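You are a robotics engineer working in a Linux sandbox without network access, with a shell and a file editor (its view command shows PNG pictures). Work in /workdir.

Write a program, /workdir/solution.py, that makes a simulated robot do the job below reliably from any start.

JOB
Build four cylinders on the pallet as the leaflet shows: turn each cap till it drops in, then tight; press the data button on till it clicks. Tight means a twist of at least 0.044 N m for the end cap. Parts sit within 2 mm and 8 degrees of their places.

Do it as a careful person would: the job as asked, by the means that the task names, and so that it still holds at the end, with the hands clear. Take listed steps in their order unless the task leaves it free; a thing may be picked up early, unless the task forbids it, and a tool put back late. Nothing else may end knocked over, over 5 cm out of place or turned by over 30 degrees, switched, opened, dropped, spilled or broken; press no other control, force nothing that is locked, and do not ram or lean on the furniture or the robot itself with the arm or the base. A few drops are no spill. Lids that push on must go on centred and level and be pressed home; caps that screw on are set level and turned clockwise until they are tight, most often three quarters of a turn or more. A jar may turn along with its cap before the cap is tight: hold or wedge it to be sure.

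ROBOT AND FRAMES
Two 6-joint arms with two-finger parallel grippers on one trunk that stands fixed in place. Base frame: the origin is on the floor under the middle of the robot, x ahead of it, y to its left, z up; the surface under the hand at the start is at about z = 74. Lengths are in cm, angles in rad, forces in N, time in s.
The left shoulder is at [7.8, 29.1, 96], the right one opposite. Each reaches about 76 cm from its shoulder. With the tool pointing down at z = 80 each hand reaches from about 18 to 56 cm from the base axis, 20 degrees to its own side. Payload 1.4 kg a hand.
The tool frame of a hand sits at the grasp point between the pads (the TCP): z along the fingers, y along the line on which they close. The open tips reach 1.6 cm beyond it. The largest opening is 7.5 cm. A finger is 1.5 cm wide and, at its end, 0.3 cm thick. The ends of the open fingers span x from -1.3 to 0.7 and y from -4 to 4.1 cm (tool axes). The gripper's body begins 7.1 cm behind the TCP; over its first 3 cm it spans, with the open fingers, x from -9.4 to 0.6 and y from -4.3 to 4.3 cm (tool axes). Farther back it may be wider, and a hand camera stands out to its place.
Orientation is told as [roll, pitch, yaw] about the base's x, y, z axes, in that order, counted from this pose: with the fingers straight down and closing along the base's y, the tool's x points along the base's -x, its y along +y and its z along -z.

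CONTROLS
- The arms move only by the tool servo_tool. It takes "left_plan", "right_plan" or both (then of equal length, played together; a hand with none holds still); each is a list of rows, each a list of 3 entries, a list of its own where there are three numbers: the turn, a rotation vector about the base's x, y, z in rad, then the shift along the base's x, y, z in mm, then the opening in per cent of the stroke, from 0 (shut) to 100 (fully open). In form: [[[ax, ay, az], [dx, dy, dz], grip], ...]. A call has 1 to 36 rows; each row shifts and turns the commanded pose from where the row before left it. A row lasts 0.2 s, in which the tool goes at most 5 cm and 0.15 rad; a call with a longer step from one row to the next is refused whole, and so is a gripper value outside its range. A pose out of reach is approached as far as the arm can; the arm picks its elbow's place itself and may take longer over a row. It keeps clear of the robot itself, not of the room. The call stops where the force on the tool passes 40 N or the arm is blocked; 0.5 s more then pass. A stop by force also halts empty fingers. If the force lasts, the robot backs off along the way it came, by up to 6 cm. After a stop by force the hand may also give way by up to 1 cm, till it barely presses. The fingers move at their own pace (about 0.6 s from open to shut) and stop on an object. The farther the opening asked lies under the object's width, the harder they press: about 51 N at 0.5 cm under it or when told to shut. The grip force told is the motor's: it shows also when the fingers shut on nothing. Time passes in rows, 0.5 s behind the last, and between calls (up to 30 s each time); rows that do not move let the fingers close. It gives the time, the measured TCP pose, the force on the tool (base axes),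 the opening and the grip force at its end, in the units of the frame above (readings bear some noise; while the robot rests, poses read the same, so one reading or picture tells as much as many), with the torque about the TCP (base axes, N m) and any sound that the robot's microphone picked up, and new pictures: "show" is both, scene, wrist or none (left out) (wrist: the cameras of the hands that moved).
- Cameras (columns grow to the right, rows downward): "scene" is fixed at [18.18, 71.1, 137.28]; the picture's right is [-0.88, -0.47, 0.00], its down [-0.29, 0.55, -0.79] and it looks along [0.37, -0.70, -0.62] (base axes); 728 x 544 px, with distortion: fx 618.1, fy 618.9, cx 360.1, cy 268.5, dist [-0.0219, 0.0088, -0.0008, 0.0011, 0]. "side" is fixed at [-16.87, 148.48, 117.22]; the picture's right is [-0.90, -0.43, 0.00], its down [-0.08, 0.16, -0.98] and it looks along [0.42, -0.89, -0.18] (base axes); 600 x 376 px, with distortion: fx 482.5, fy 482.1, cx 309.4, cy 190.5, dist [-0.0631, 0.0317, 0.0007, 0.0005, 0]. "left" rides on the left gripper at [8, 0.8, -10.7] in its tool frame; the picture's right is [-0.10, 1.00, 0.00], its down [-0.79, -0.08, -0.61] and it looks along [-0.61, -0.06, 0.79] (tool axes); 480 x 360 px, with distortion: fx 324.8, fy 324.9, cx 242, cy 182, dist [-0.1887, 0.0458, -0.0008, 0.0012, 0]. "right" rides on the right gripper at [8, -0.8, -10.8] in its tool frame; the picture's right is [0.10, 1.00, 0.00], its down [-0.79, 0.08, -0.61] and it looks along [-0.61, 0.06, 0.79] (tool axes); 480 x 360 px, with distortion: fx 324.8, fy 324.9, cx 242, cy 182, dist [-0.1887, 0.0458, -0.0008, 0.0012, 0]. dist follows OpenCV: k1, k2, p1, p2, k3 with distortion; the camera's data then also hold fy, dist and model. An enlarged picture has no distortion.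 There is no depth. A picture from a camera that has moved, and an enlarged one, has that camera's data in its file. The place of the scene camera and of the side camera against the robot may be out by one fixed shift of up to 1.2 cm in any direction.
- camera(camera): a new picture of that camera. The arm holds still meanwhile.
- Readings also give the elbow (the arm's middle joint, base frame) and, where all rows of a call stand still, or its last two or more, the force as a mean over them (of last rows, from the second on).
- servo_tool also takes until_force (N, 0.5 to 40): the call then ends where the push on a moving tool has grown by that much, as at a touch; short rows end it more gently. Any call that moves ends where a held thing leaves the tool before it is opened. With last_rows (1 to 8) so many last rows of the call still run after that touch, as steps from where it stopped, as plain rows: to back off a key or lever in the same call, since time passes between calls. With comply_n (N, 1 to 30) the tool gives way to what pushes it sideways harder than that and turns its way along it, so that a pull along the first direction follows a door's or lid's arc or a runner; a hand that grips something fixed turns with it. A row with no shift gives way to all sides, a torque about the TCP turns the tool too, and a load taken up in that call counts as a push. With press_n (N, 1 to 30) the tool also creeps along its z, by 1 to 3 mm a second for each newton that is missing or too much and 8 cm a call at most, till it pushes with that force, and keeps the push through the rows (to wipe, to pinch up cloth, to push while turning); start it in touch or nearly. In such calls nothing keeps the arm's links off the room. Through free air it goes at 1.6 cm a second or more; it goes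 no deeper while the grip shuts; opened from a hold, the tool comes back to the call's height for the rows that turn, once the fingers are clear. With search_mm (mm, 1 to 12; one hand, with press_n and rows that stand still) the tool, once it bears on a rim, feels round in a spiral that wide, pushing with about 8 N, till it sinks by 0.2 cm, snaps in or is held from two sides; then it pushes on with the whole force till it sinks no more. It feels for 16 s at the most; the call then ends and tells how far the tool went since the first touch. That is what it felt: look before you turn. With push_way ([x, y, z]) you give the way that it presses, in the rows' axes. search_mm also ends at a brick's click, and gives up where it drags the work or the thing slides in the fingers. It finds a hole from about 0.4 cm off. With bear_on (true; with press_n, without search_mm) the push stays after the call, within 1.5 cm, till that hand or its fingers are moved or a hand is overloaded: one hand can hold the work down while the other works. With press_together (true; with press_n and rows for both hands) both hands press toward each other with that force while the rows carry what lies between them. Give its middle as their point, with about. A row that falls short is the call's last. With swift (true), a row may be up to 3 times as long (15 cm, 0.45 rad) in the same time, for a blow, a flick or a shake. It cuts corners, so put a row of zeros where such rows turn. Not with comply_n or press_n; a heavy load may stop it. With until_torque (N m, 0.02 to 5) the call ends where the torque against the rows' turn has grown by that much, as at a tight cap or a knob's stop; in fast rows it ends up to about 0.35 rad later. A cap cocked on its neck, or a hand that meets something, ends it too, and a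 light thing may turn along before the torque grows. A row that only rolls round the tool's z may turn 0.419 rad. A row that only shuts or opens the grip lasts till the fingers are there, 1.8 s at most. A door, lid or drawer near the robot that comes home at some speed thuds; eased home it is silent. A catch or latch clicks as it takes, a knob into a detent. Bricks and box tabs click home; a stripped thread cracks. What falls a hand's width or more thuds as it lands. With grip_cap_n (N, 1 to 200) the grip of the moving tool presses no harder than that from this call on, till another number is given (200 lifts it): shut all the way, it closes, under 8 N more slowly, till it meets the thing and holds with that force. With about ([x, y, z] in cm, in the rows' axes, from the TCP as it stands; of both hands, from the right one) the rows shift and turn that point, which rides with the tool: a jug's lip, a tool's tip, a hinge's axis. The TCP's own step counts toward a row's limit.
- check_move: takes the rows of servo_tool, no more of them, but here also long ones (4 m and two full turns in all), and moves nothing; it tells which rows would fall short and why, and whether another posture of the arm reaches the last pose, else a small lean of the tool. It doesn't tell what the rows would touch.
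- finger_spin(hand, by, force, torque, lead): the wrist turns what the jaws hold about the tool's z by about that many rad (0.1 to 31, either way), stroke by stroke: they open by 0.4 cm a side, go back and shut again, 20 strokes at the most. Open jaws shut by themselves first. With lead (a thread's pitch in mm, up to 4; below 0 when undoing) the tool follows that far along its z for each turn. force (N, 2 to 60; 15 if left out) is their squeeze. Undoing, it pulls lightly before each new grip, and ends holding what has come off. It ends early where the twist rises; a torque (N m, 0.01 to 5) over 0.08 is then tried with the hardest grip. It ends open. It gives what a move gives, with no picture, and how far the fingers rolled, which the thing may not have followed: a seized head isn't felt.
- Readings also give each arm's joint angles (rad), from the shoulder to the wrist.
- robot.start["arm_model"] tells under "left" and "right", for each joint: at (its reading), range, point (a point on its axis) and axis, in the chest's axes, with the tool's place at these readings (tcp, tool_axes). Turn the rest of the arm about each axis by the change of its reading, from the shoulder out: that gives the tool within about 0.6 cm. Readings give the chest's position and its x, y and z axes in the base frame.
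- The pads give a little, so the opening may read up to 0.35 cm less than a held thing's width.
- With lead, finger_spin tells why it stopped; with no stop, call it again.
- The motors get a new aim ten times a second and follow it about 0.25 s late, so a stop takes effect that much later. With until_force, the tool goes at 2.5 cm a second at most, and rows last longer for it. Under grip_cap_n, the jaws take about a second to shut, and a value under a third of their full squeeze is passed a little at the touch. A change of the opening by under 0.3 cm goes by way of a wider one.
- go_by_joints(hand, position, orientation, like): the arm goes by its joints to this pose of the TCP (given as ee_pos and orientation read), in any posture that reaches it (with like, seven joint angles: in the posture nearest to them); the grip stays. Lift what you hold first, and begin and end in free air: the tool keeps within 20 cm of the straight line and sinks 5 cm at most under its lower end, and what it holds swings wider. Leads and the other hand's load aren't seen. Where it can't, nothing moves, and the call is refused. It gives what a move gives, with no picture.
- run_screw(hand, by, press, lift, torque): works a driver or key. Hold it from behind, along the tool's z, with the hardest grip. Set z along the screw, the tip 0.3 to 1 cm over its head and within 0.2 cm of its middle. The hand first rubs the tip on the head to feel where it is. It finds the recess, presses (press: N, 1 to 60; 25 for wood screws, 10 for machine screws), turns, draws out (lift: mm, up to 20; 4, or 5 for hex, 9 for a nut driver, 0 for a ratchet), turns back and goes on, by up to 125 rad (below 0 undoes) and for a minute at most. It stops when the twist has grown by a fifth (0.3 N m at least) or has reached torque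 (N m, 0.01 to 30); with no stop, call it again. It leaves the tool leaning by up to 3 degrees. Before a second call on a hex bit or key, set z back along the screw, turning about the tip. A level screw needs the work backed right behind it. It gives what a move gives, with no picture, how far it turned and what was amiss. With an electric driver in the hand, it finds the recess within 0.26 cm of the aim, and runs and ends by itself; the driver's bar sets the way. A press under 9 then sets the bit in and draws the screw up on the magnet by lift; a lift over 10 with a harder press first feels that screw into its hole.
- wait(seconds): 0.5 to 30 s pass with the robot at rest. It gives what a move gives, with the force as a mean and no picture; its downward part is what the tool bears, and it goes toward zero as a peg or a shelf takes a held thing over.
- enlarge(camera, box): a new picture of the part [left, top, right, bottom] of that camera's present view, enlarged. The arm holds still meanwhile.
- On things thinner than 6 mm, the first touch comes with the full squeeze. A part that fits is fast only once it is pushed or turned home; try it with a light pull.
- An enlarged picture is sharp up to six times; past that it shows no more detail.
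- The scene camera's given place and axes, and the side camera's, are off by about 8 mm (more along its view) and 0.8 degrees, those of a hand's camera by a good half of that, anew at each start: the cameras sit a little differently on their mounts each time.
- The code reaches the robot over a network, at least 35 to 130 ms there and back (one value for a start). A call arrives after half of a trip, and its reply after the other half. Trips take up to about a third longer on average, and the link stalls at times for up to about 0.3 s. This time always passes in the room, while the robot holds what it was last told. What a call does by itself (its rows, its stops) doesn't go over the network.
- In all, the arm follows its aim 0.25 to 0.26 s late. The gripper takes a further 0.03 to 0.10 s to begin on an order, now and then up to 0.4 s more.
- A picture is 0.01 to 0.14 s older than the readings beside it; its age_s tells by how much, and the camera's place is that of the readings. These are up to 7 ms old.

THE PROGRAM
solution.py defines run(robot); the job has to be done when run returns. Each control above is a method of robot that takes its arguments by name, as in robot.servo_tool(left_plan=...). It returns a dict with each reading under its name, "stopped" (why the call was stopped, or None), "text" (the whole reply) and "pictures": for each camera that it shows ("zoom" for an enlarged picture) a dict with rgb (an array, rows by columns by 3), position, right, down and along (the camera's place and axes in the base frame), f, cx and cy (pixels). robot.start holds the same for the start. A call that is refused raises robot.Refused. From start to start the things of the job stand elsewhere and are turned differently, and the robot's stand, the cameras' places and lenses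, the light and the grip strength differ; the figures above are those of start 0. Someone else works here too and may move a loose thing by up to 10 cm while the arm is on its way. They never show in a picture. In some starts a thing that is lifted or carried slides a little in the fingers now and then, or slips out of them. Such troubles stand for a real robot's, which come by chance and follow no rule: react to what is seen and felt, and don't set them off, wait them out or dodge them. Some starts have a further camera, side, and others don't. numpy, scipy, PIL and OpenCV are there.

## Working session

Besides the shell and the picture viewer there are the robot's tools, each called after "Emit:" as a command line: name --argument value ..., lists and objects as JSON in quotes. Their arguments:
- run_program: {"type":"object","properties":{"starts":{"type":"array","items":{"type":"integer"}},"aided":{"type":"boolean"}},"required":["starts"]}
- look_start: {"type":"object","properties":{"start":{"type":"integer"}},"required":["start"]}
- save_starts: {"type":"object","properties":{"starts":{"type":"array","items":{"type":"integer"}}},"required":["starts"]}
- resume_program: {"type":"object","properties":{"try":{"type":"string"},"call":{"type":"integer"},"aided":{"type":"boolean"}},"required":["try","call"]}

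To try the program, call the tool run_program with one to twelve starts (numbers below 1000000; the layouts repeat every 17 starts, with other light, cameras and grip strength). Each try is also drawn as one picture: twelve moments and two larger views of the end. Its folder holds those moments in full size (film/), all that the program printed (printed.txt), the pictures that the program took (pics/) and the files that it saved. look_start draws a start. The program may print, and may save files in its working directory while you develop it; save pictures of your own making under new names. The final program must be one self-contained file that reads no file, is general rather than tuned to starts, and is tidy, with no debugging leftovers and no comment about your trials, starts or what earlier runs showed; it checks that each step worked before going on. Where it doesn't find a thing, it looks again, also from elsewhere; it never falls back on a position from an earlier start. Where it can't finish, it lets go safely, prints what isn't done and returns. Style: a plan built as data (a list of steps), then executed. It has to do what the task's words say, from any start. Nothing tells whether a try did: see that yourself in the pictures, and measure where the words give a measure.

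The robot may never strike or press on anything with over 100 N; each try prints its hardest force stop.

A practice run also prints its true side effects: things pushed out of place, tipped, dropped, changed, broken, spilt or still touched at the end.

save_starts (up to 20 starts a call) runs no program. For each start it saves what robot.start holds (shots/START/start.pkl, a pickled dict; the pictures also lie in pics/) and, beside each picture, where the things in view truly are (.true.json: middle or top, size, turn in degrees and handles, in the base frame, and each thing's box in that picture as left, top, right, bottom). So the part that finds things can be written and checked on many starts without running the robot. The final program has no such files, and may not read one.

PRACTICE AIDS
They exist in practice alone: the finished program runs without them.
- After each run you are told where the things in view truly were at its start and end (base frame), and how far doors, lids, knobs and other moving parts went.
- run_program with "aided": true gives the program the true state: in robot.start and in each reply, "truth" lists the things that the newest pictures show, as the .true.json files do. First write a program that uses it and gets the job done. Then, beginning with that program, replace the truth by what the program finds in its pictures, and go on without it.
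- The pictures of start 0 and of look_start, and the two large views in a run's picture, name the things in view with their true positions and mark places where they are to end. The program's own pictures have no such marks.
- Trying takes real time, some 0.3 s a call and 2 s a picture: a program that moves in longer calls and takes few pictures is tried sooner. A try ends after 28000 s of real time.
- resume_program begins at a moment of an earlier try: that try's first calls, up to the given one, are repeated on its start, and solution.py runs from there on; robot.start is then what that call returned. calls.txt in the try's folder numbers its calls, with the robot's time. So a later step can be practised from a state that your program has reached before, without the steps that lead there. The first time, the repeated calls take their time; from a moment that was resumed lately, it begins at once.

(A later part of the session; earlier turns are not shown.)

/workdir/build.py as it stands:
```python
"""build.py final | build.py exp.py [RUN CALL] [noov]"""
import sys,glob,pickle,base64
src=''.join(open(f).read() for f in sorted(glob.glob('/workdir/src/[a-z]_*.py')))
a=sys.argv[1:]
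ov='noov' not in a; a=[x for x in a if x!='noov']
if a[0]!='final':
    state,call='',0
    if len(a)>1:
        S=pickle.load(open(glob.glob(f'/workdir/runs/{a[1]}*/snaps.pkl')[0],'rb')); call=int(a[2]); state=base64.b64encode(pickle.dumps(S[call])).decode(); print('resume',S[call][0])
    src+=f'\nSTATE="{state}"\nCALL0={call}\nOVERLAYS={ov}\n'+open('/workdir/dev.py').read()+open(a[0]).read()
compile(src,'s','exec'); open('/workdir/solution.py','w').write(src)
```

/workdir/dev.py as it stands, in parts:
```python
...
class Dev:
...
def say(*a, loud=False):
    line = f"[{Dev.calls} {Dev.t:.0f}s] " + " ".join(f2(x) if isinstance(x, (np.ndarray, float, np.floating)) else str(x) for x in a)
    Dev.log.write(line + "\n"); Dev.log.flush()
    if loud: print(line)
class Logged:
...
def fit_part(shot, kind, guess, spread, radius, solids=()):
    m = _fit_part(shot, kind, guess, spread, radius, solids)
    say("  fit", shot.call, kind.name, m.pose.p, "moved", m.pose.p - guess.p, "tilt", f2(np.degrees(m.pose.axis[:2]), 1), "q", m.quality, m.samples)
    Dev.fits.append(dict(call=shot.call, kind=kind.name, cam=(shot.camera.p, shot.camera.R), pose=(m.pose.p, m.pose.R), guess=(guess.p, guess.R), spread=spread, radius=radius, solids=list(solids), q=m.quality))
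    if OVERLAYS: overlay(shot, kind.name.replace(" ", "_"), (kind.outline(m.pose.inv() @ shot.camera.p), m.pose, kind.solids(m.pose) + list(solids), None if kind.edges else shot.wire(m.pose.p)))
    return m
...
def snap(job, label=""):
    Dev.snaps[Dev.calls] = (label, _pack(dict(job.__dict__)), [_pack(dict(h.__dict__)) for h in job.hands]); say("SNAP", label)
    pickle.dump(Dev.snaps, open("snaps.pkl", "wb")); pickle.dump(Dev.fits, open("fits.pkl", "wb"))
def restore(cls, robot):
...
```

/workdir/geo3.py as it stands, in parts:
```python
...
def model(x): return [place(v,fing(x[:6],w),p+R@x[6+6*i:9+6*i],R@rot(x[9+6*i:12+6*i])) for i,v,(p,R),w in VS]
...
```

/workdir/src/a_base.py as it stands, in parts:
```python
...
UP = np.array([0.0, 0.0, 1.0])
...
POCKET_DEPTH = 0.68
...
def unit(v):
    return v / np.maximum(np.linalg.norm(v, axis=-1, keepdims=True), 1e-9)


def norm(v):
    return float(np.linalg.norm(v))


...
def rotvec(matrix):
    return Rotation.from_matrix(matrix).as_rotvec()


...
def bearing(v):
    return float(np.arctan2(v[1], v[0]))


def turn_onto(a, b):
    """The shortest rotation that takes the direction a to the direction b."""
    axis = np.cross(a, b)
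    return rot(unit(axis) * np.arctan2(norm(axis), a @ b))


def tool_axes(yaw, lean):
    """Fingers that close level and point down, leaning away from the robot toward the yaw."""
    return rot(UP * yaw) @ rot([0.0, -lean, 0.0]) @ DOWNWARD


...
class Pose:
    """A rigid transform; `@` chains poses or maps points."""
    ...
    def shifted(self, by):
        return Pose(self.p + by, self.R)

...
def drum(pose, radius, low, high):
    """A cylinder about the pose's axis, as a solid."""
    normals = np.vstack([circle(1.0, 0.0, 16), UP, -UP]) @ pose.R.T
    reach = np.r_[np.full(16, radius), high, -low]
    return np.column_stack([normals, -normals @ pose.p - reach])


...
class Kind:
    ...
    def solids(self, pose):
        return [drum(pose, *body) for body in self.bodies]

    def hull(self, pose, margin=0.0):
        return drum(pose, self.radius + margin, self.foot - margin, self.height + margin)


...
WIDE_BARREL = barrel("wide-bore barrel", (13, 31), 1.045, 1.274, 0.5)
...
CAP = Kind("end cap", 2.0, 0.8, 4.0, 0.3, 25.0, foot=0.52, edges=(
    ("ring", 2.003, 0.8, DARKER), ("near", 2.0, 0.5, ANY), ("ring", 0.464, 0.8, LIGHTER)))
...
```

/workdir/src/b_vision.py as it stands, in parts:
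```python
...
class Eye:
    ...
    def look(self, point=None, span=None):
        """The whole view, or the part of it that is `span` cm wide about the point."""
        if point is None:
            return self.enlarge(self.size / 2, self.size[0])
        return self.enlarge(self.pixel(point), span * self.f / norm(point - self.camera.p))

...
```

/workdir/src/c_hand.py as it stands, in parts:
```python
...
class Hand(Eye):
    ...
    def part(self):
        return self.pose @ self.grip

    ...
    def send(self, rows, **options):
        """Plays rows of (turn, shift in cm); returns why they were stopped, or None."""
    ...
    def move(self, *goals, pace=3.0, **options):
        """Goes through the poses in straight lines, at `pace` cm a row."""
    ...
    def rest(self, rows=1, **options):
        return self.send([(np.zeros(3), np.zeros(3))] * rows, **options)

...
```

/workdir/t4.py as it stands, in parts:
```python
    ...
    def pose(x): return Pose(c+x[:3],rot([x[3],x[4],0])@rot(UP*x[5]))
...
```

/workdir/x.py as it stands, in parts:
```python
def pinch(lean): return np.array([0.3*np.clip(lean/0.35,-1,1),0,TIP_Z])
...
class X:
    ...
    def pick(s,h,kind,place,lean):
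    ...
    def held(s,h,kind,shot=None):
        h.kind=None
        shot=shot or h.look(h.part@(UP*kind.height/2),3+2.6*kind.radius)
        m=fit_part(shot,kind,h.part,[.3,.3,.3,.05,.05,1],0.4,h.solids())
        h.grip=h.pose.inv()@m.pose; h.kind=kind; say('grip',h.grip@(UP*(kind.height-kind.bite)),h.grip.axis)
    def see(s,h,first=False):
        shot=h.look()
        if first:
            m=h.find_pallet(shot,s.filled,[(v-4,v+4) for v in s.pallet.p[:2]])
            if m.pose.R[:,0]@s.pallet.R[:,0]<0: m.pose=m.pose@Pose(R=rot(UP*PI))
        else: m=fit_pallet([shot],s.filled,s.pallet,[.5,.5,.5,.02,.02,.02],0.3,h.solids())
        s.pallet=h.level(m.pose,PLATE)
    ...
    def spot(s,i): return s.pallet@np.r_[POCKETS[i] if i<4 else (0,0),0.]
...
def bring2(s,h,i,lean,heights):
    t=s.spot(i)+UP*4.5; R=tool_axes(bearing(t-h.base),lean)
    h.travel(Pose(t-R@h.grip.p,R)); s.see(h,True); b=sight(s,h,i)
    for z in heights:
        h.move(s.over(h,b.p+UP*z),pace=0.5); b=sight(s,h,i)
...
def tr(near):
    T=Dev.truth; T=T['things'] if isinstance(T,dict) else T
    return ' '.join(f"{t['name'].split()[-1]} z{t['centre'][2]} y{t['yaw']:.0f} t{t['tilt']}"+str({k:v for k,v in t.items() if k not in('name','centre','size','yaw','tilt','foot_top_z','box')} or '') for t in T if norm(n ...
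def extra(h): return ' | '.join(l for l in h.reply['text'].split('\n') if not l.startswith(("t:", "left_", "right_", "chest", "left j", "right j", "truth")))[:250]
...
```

View /workdir/view/a.png

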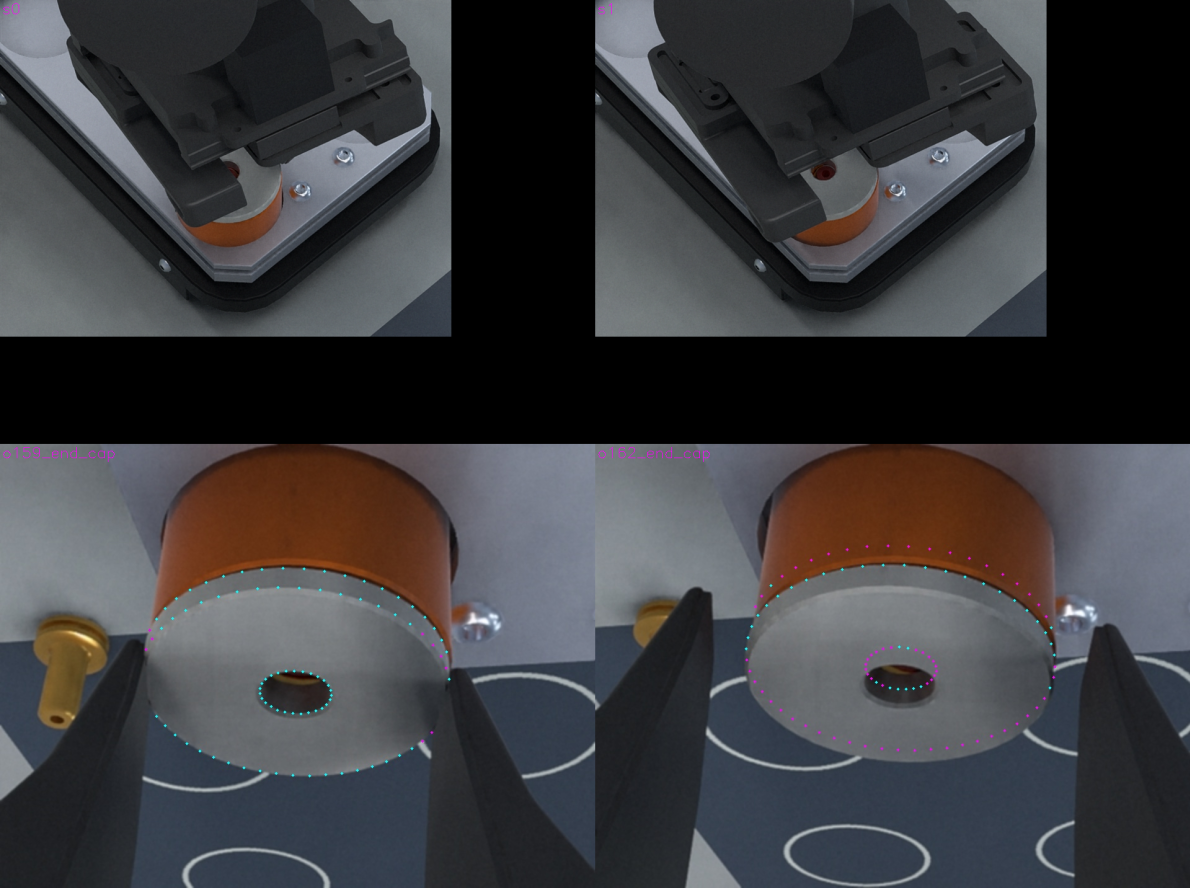

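```bash
cd /workdir; cat >> xlib.py <<'E'
def cap_seen(s,h,i):
    s.see(h); shot=h.look(s.spot(i)+UP*2.0,7.5); g=Pose(s.spot(i)+UP*(2.1-POCKET_DEPTH))
    c=fit_part(shot,CAP,g,[.1,.1,.2,.02,.02,1],0.2,h.solids()).pose
    b=fit_part(shot,s.filled[i][0],Pose(s.spot(i)-UP*POCKET_DEPTH),[.1,.1,.1,.01,.01,1],0.2,h.solids()+[drum(s.pallet,20,-3,0),CAP.hull(c,.04)]).pose
    return c,b
E
cat > x4.py <<'E'
def run(robot):
    robot=Logged(robot); s=restore(X,robot); h=s.hands[1]; i=s.i; h.kind=None; s.filled[i].append(CAP)
    def tell(tag):
        e=extra(h); T=h.reply['right_wrist_torque']; F=h.reply['right_force']; c,b=cap_seen(s,h,i); say(tag,F,T,c.p-b.p,'tip',h.pose@pinch(.33)-c.p,tr(s.spot(i)),e,loud=True); return c
    h.send([(np.zeros(3),UP*0.8)]*4); c=tell('up')
    yaw0=bearing(c.p-h.base)+0.7
    for N in (4,10,20):
        R=tool_axes(yaw0,0.33); tip=np.array([0.45,0,1.6])
        h.opening=2.8; h.move(Pose(c.p+UP*2.0-R@tip,R)); c=tell('over')
        h.move(Pose(c.p+UP*0.8-R@tip,R),pace=0.5); p0=h.pose
        h.rest(3,press_n=N,push_way=[0,0,-1]); c=tell(f'press{N}')
        for k in range(4):
            h.send([(-UP*0.1,UP*0)]*3,about=list(map(float,c.p-h.pose.p)),press_n=N,push_way=[0,0,-1]); c=tell('turn')
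        h.rest(8,press_n=1,push_way=[0,0,-1]); tell('eased'); h.send([(np.zeros(3),UP*0.8)]*4); c=tell('up')
    snap(s,'turned')
E
cat xlib.py x4.py > x.py; python3 build.py x.py 019 162
```

```text
Traceback (most recent call last):
  File "/workdir/build.py", line 9, in <module>
    S=pickle.load(open(glob.glob(f'/workdir/runs/{a[1]}*/snaps.pkl')[0],'rb')); call=int(a[2]); state=base64.b64encode(pickle.dumps(S[call])).decode(); print('resume',S[call][0])
                                                                                                                                    ~^^^^^^
KeyError: 162
```

Emit:
resume_program --try "019_start1" --call 162 --aided true

```text
start 1: the program ran to its end; ended at 170 s after 14 calls; force stops 0; side effects: none; picture: runs/020_start1/film.png
truly, at the start (base frame, cm): workpiece pallet middle [38.8, 2.5, 76.4], turned 180.0 degrees; wide-bore barrel middle [59.3, 31.4, 75.2], turned 114.0 degrees; large piston middle [27.4, 3.2, 75.1], turned -11.0 degrees; coil spring middle [41.3, -16.9, 74.8], turned -116.0 degrees; narrow-bore barrel middle [49.9, -1.1, 75.2], turned -154.0 degrees; small piston middle [31.2, 21.0, 75.1], turned -62.0 degrees; coil spring middle [24.6, 10.5, 74.8], turned -156.0 degrees; wide-bore barrel middle [39.2, 24.8, 75.2], turned 6.0 degrees; large piston middle [35.5, 16.1, 75.1], turned -171.0 degrees; coil spring middle [52.3, -24.5, 74.8], turned -53.0 degrees; narrow-bore barrel middle [31.3, 35.1, 75.2], turned 41.0 degrees; small piston middle [48.7, 14.5, 75.1], turned -66.0 degrees; coil spring middle [24.4, -4.3, 74.8], turned -3.0 degrees; end cap middle [41.7, -29.7, 74.4], turned 56.0 degrees; end cap middle [25.6, -10.3, 74.4], turned 16.0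 degrees; end cap middle [27.9, -26.3, 74.4], turned 64.0 degrees
truly, at the end (base frame, cm): workpiece pallet middle [38.8, 2.5, 76.4], turned -180.0 degrees; wide-bore barrel middle [59.3, 31.4, 75.2], turned 114.0 degrees; large piston middle [27.4, 3.2, 75.1], turned -11.0 degrees; narrow-bore barrel middle [49.9, -1.1, 75.2], turned -154.0 degrees; small piston middle [31.2, 21.0, 75.1], turned -62.0 degrees; coil spring middle [24.6, 10.5, 74.8], turned -156.0 degrees; wide-bore barrel middle [41.9, 8.1, 78.7], turned -21.0 degrees; large piston middle [41.9, 8.1, 78.8], turned -166.0 degrees; coil spring middle [52.3, -24.5, 74.8], turned -53.0 degrees; narrow-bore barrel middle [31.3, 35.1, 75.2], turned 41.0 degrees; small piston middle [48.7, 14.5, 75.1], turned -66.0 degrees; coil spring middle [24.4, -4.3, 74.8], turned -3.0 degrees; end cap middle [41.9, 8.1, 80.0], turned 132.0 degrees; end cap middle [25.6, -10.3, 74.4], turned 16.0 degrees; end cap middle [27.9, -26.3, 74.4], turned 64.0 degrees; end cap middle [40.6, -12.2, 74.4], turned 4.0 degrees
[154 166s] end cap off [-0.24,-0.57,0.64] [1.2,1.0] [0.7, 0.2, 2.5]
[154 166s] eased [-0.02, 0.06, 0.05] [42.11,7.63,80.2] barrel z78.8 y-22 t0 cap z80.1 y132 t0 
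[159 168s] end cap off [-0.24,-0.65,0.77] [1.8,1.0] [-0.1, -0.2, 0.2]
[159 168s] up .6 [0.09, -0.01, -0.05] [42.19,7.54,80.21] barrel z78.8 y-21 t0 cap z80.1 y132 t0 
[162 169s] end cap off [-0.12,-0.54,0.65] [2.7,-1.1] [0.3, -1.1, 0.4]
[162 169s] open [0.02, -0.04, 0.02] [42.11,7.63,80.2] barrel z78.7 y-21 t0 cap z80.0 y132 t0
```

```bash
cd /workdir; grep SNAP runs/019_start1/log.txt; tail -1 runs/019_start1/calls.txt; sed -i "s#^a=sys.argv\[1:\]#open('/workdir/solution.py','w').write('def run(robot): print(\"BUILD FAILED\")\\\\n'); a=sys.argv[1:]#" build.py; python3 build.py x.py 019 164
```

```text
[164 163s] SNAP open
164 163.2 s enlarge
resume open
```

Emit:
resume_program --try "019_start1" --call 164 --aided true

```text
start 1: the program ran to its end; ended at 209 s after 79 calls; force stops 0; side effects: wj pallet is still touched; wj cap is still touched; picture: runs/021_start1/film.png
truly, at the start (base frame, cm): workpiece pallet middle [38.8, 2.5, 76.4], turned 180.0 degrees; wide-bore barrel middle [59.3, 31.4, 75.2], turned 114.0 degrees; large piston middle [27.4, 3.2, 75.1], turned -11.0 degrees; coil spring middle [41.3, -16.9, 74.8], turned -116.0 degrees; narrow-bore barrel middle [49.9, -1.1, 75.2], turned -154.0 degrees; small piston middle [31.2, 21.0, 75.1], turned -62.0 degrees; coil spring middle [24.6, 10.5, 74.8], turned -156.0 degrees; wide-bore barrel middle [39.2, 24.8, 75.2], turned 6.0 degrees; large piston middle [35.5, 16.1, 75.1], turned -171.0 degrees; coil spring middle [52.3, -24.5, 74.8], turned -53.0 degrees; narrow-bore barrel middle [31.3, 35.1, 75.2], turned 41.0 degrees; small piston middle [48.7, 14.5, 75.1], turned -66.0 degrees; coil spring middle [24.4, -4.3, 74.8], turned -3.0 degrees; end cap middle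 [41.7, -29.7, 74.4], turned 56.0 degrees; end cap middle [25.6, -10.3, 74.4], turned 16.0 degrees; end cap middle [27.9, -26.3, 74.4], turned 64.0 degrees
truly, at the end (base frame, cm): workpiece pallet middle [38.1, 2.0, 76.4], turned -178.0 degrees; wide-bore barrel middle [59.3, 31.4, 75.2], turned 114.0 degrees; large piston middle [27.4, 3.2, 75.1], turned -11.0 degrees; narrow-bore barrel middle [49.9, -1.1, 75.2], turned -154.0 degrees; small piston middle [31.2, 21.0, 75.1], turned -62.0 degrees; coil spring middle [24.6, 10.5, 74.8], turned -156.0 degrees; wide-bore barrel middle [41.0, 7.7, 79.4], turned -22.0 degrees; coil spring middle [52.3, -24.5, 74.8], turned -53.0 degrees; narrow-bore barrel middle [31.3, 35.1, 75.2], turned 41.0 degrees; small piston middle [48.7, 14.5, 75.1], turned -66.0 degrees; coil spring middle [24.4, -4.3, 74.8], turned -3.0 degrees; end cap middle [41.3, 7.6, 80.6], turned 74.0 degrees; end cap middle [25.6, -10.3, 74.4], turned 16.0 degrees; end cap middle [27.9, -26.3, 74.4], turned 64.0 degrees; end cap middle [40.6, -12.2, 74.4], turned 4.0 degrees; data button middle [18.8, -22.0, 74.6], turned -128.0 degrees
t0 
[187 175s] turn [5.4, 5.1, 6.2] [-0.08, 0.16, 0.14] [0.07,0.03,1.96] tip [0.38,0.16,0.92] barrel z78.7 y-23 t0 cap z80.0 y73 t0 
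[190 178s] eased [-0.4, -2.7, 4.3] [0.0, 0.04, 0.08] [0.08,0.03,1.96] tip [0.38,0.16,0.93] barrel z78.7 y-23 t0 cap z80.0 y73 t0 
[193 179s] up [-4.3, -5.7, -1.4] [0.06, -0.08, 0.03] [0.08,0.04,1.94] tip [0.31,0.09,2.42] barrel z78.7 y-23 t0 cap z80.0 y73 t0 
[196 182s] over [-2.6, -2.9, -0.3] [-0.03, -0.06, -0.05] [0.02,0.13,1.9] tip [-0.62,0.33,2.23] barrel z78.7 y-23 t0 cap z80.0 y73 t0 
[200 185s] press10 [1.1, 2.0, 5.7] [-0.11, 0.01, 0.01] [0.01,0.12,1.93] tip [-0.28,-0.03,0.9] barrel z78.7 y-23 t0 cap z80.0 y73 t0 
[203 186s] turn [-7.4, -7.8, 5.4] [0.05, 0.0, 0.1] [0.06,0.11,1.94] tip [-0.05,0.33,0.92] barrel z78.7 y-25 t1 cap z80.0 y71 t1 
[206 187s] turn [-2.4, -2.3, 5.4] [-0.06, 0.14, 0.05] [0.02,0.03,2.01] tip [0.27,0.63,0.93] barrel z78.7 y-27 t1 cap z80.0 y69 t1 
[209 189s] turn [-2.8, -2.6, 7.2] [0.01, 0.06, 0.09] [0.04,0.02,2.0] tip [0.67,0.81,0.94] barrel z78.7 y-30 t1 cap z80.0 y66 t1 
[212 190s] turn [-7.2, -8.9, 8.9] [-0.07, 0.0, 0.05] [0.04,-0.01,1.94] tip [1.21,0.98,0.92] barrel z78.8 y-29 t3 cap z80.1 y67 t3 
[215 192s] eased [-4.2, -4.6, 5.5] [-0.06, 0.0, -0.01] [0.04,-0.01,1.96] tip [1.22,0.99,0.95] barrel z78.8 y-28 t1 cap z80.0 y68 t2 
[218 194s] up [-4.7, -4.6, 0.2] [0.02, -0.02, 0.04] [0.04,0.01,2.0] tip [0.79,0.53,2.12] barrel z78.7 y-28 t0 cap z80.0 y68 t0 
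[221 197s] over [-4.4, -4.1, -0.7] [0.01, -0.08, -0.03] [-0.03,0.03,2.0] tip [-0.08,-0.36,1.28] barrel z78.7 y-21 t0 cap z80.0 y76 t0 
[225 199s] press20 [3.6, 3.4, 6.9] [-0.11, 0.09, 0.0] [-0.03,-0.0,2.05] tip [-0.13,-0.07,0.91] barrel z78.7 y-21 t0 cap z80.0 y76 t0 
[228 201s] turn [3.8, 1.9, 11.6] [-0.1, 0.13, 0.11] [0.04,0.11,1.93] tip [0.07,0.26,0.91] barrel z78.7 y-23 t0 cap z80.0 y73 t1 
[231 202s] turn [-5.3, -6.9, 13.7] [-0.07, 0.12, 0.11] [0.02,0.03,1.99] tip [0.42,0.6,0.91] barrel z78.7 y-24 t1 cap z80.0 y72 t1 
[234 204s] turn [-8.4, -9.1, 16.4] [-0.02, 0.0, 0.03] [0.06,0.05,1.83] tip [0.81,0.83,0.92] barrel z78.7 y-26 t2 cap z80.0 y71 t2 
[237 205s] turn [2.2, -0.2, 5.3] [-0.14, 0.19, 0.08] [0.14,0.1,2.33] tip [3.15,0.89,-2.37] barrel z79.2 y-22 t15 cap z80.4 y74 t15 
[240 207s] eased [2.8, -0.1, 4.1] [-0.17, 0.1, 0.0] [0.03,-0.02,2.34] tip [3.61,1.09,-2.65] barrel z79.2 y-22 t15 cap z80.4 y74 t15 
[243 209s] up [1.3, 1.0, -0.5] [0.07, -0.11, -0.02] [-0.09,-0.16,2.01] tip [3.05,0.95,-2.27] barrel z79.4 y-22 t13 cap z80.6 y74 t13
```

```bash
cd /workdir/runs/021_start1; head -8 printed.txt | cut -c1-220; grep " r [0-9]" log.txt | sed -n '4,20p' | cut -c1-300
```

```text
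[168 166s] up [5.9, 6.3, -1.6] [0.02, 0.03, -0.01] [-0.05,0.01,2.09] tip [-0.63,-0.62,1.09] barrel z78.7 y-22 t0 cap z80.0 y132 t0 
[171 167s] over [-7.9, -7.7, -1.8] [0.03, -0.1, -0.03] [-0.03,0.02,2.07] tip [0.29,0.23,3.01] barrel z78.7 y-22 t0 cap z80.0 y132 t0 
[175 170s] press4 [1.2, 0.8, 3.3] [-0.03, 0.07, 0.02] [-0.01,0.07,2.07] tip [-0.01,0.1,0.92] barrel z78.7 y-22 t0 cap z80.0 y130 t0 
[178 171s] turn [1.8, 2.0, 4.9] [-0.01, 0.11, 0.06] [0.03,0.11,1.97] tip [0.02,0.1,0.91] barrel z78.7 y-21 t0 cap z80.0 y114 t0 
[181 172s] turn [4.9, 2.2, 5.6] [-0.08, 0.18, 0.07] [0.0,0.05,2.04] tip [0.05,0.09,0.91] barrel z78.7 y-22 t0 cap z80.0 y96 t0 
[184 174s] turn [-2.3, -3.4, 4.6] [0.02, 0.03, 0.1] [0.03,0.05,2.0] tip [0.11,0.09,0.92] barrel z78.7 y-22 t0 cap z80.0 y81 t0 
[187 175s] turn [5.4, 5.1, 6.2] [-0.08, 0.16, 0.14] [0.07,0.03,1.96] tip [0.38,0.16,0.92] barrel z78.7 y-23 t0 cap z80.0 y73 t0 
[190 178s] eased [-0.4, -2.7, 4.3] [0.0, 0.04, 0.08] [0.08,0.03,1.96] tip [0.38,0.16,0.93] barrel z78.7 y-23 t0 cap z80.0 y73 t0 
[173 170s]     r 3 d [0.0,0.0,0.0] w [0.0,0.0,0.0] -> [42.39,8.19,82.2] F [1.0,0.9,4.2] T [-0.03,0.07,0.02] g 2.85 0.0 {'press_n': 4, 'push_way': [0, 0, -1]} 
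[176 171s]     r 3 d [0.0,0.0,0.0] w [0.0,0.0,-0.3] -> [42.37,8.1,82.19] F [1.8,2.0,4.9] T [-0.01,0.11,0.06] g 2.85 0.0 {'about': [0.03528225472344104, 0.13156003059485322, -2.5245996639459065], 'press_n': 4, 'push_way': [0, 0, -1]} 
[179 172s]     r 3 d [0.0,0.0,0.0] w [0.0,0.0,-0.3] -> [42.25,8.07,82.17] F [4.9,2.2,5.6] T [-0.08,0.18,0.07] g 2.85 0.1 {'about': [0.06777525646589311, 0.13885944146452545, -2.519526916538922], 'press_n': 4, 'push_way': [0, 0, -1]} 
[182 174s]     r 3 d [0.0,0.0,0.0] w [0.0,0.0,-0.3] -> [42.22,8.04,82.09] F [-2.3,-3.4,4.6] T [0.02,0.03,0.1] g 2.85 0.9 {'about': [0.11186322776814706, 0.11187776035604458, -2.5142516887551807], 'press_n': 4, 'push_way': [0, 0, -1]} 
[185 175s]     r 3 d [0.0,0.0,0.0] w [0.0,0.0,-0.3] -> [42.37,8.15,82.12] F [5.4,5.1,6.2] T [-0.08,0.16,0.14] g 2.85 0.7 {'about': [0.10238796991436061, 0.07344208539904784, -2.5234270002915054], 'press_n': 4, 'push_way': [0, 0, -1]} 
[188 178s]     r 8 d [0.0,0.0,0.0] w [0.0,0.0,0.0] -> [42.35,8.14,82.1] F [-1.2,-2.3,4.2] T [0.0,0.04,0.08] g 2.85 0.5 {'press_n': 1, 'push_way': [0, 0, -1]} 
[191 179s]     r 4 d [0.0,0.0,3.2] w [0.0,0.0,0.0] -> [42.28,8.07,83.63] F [-4.3,-5.7,-1.4] T [0.06,-0.08,0.03] g 2.85 0.0  
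[194 182s]     r 10 d [-0.07,-0.09,-0.37] w [-0.01,0.0,1.19] -> [41.97,8.33,83.47] F [-2.6,-2.9,-0.3] T [-0.03,-0.06,-0.05] g 2.85 0.0  
[197 184s]     r 4 d [0.66,-0.2,-1.38] w [0.01,0.01,0.01] -> [42.35,7.93,82.15] F [-2.1,-0.4,1.3] T [-0.08,0.01,0.0] g 2.85 0.0  
[198 185s]     r 3 d [0.0,0.0,0.0] w [0.0,0.0,0.0] -> [42.38,7.91,82.1] F [0.4,1.0,5.8] T [-0.11,0.01,0.01] g 2.85 0.1 {'press_n': 10, 'push_way': [0, 0, -1]} 
[201 186s]     r 3 d [0.0,0.0,0.0] w [0.0,0.0,-0.3] -> [42.46,8.16,82.03] F [-7.4,-7.8,5.4] T [0.05,0.0,0.1] g 2.85 0.0 {'about': [0.2797949004144016, 0.2633495235352381, -2.5128971376580296], 'press_n': 10, 'push_way': [0, 0, -1]} 
[204 187s]     r 3 d [0.0,0.0,0.0] w [0.0,0.0,-0.3] -> [42.63,8.44,82.01] F [-2.4,-2.3,5.4] T [-0.06,0.14,0.05] g 2.85 0.1 {'about': [0.11908939776085248, -0.057259484884884415, -2.5200692058336926], 'press_n': 10, 'push_way': [0, 0, -1]} 
[207 189s]     r 3 d [0.0,0.0,0.0] w [0.0,0.0,-0.3] -> [42.89,8.57,82.04] F [-2.8,-2.6,7.2] T [0.01,0.06,0.09] g 2.85 0.5 {'about': [-0.12295627654807362, -0.37545476725174964, -2.524799535323922], 'press_n': 10, 'push_way': [0, 0, -1]} 
[210 190s]     r 3 d [0.0,0.0,0.0] w [0.0,0.0,-0.3] -> [43.44,8.61,81.99] F [-7.2,-8.9,8.9] T [-0.07,0.0,0.05] g 2.85 0.3 {'about': [-0.43232717796352205, -0.5794501035640938, -2.5324995140399977], 'press_n': 10, 'push_way': [0, 0, -1]} 
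[213 192s]     r 8 d [0.0,0.0,0.0] w [0.0,0.0,0.0] -> [43.47,8.57,82.08] F [-4.8,-4.7,5.5] T [-0.06,0.0,-0.01] g 2.85 0.1 {'press_n': 1, 'push_way': [0, 0, -1]} 
[216 194s]     r 4 d [0.0,0.0,3.2] w [0.0,0.0,0.0] -> [43.02,8.09,83.35] F [-4.7,-4.6,0.2] T [0.02,-0.02,0.04] g 2.85 0.0  
[219 197s]     r 10 d [-0.52,-0.51,-0.06] w [-0.03,0.01,1.19] -> [42.41,7.47,82.51] F [-4.4,-4.1,-0.7] T [0.01,-0.08,-0.03] g 2.85 0.0  
```

```bash
cd /workdir
cat > x4.py <<'E'
def run(robot):
    robot=Logged(robot); s=restore(X,robot); h=s.hands[1]; i=s.i; lean=0.33; Dev.most=420
    CAP.bite=0.12; CAP.squeeze=40
    h.move(h.pose.shifted(UP*4)); s.pick(h,CAP,np.array([41.7,-29.7,74]),lean)
    bring2(s,h,i,lean,(3.3,)); D=[]
    def about(): return list(map(float,h.part.p-h.pose.p))
    def relyaw():
        T=Dev.truth; T=T['things'] if isinstance(T,dict) else T
        g=lambda n:[t for t in T if n in t['name'] and norm(np.array(t['centre'][:2])-s.spot(i)[:2])<2.5][0]
        return g('cap')['yaw']-g('barrel')['yaw'],g('cap')['centre'][2]
    def off():
        s.see(h); shot=h.look(s.spot(i)+UP*2.0,7.5); s.held(h,CAP,shot)
        b=fit_part(shot,WIDE_BARREL,Pose(s.spot(i)-UP*0.6),[.15,.15,.01,.003,.003,1],0.2,h.solids()+[drum(s.pallet,20,-3,0)]).pose
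        v=unit((b.p-h.camera.p)*[1,1,0]); A=np.array([v,np.cross(UP,v),UP]); return h.part.p-b.p,A
    Z=np.zeros(3); o,A=off()
    plan=[(155,0),(155,-.1),(155,.1),(155,.2),(155,-.2),(155,0),(155,.1),(155,0),(155,.1),(145,.05),(145,.05),(145,.05),(135,.05),(135,.05),(135,.05),(125,.05),(125,.05),(165,.05),(165,.05),(165,.05),(175,.05),(175,.05),(185,.05),(185,.05)]
    for ang,rad in plan:
        a=np.radians(ang-relyaw()[0]); n=int(abs(a)/.1)+1
        for k in range(3):
            h.send([(Z,UP*(3.3-o[2])/2)]*2+[(UP*a/n,Z)]*n+[(rotvec(turn_onto(h.part.axis,UP)),(rad*A[0]-o)*[1,1,0])]+[(Z,-UP*0.5)] if k==0 else [(Z,(rad*A[0]-o)*[1,1,0])],about=about()); o,A=off()
            if norm((o-rad*A[0])[:2])<0.1: break
        o0=A@o; h.send([(Z,-UP*(o[2]-1.9)/3)]*3); o,A=off()
        say(relyaw(),'hover',o0,'down',A@o,loud=True)
E
cat xlib.py x4.py > x.py; python3 build.py x.py 012 118 noov
```

```text
resume spring done
```

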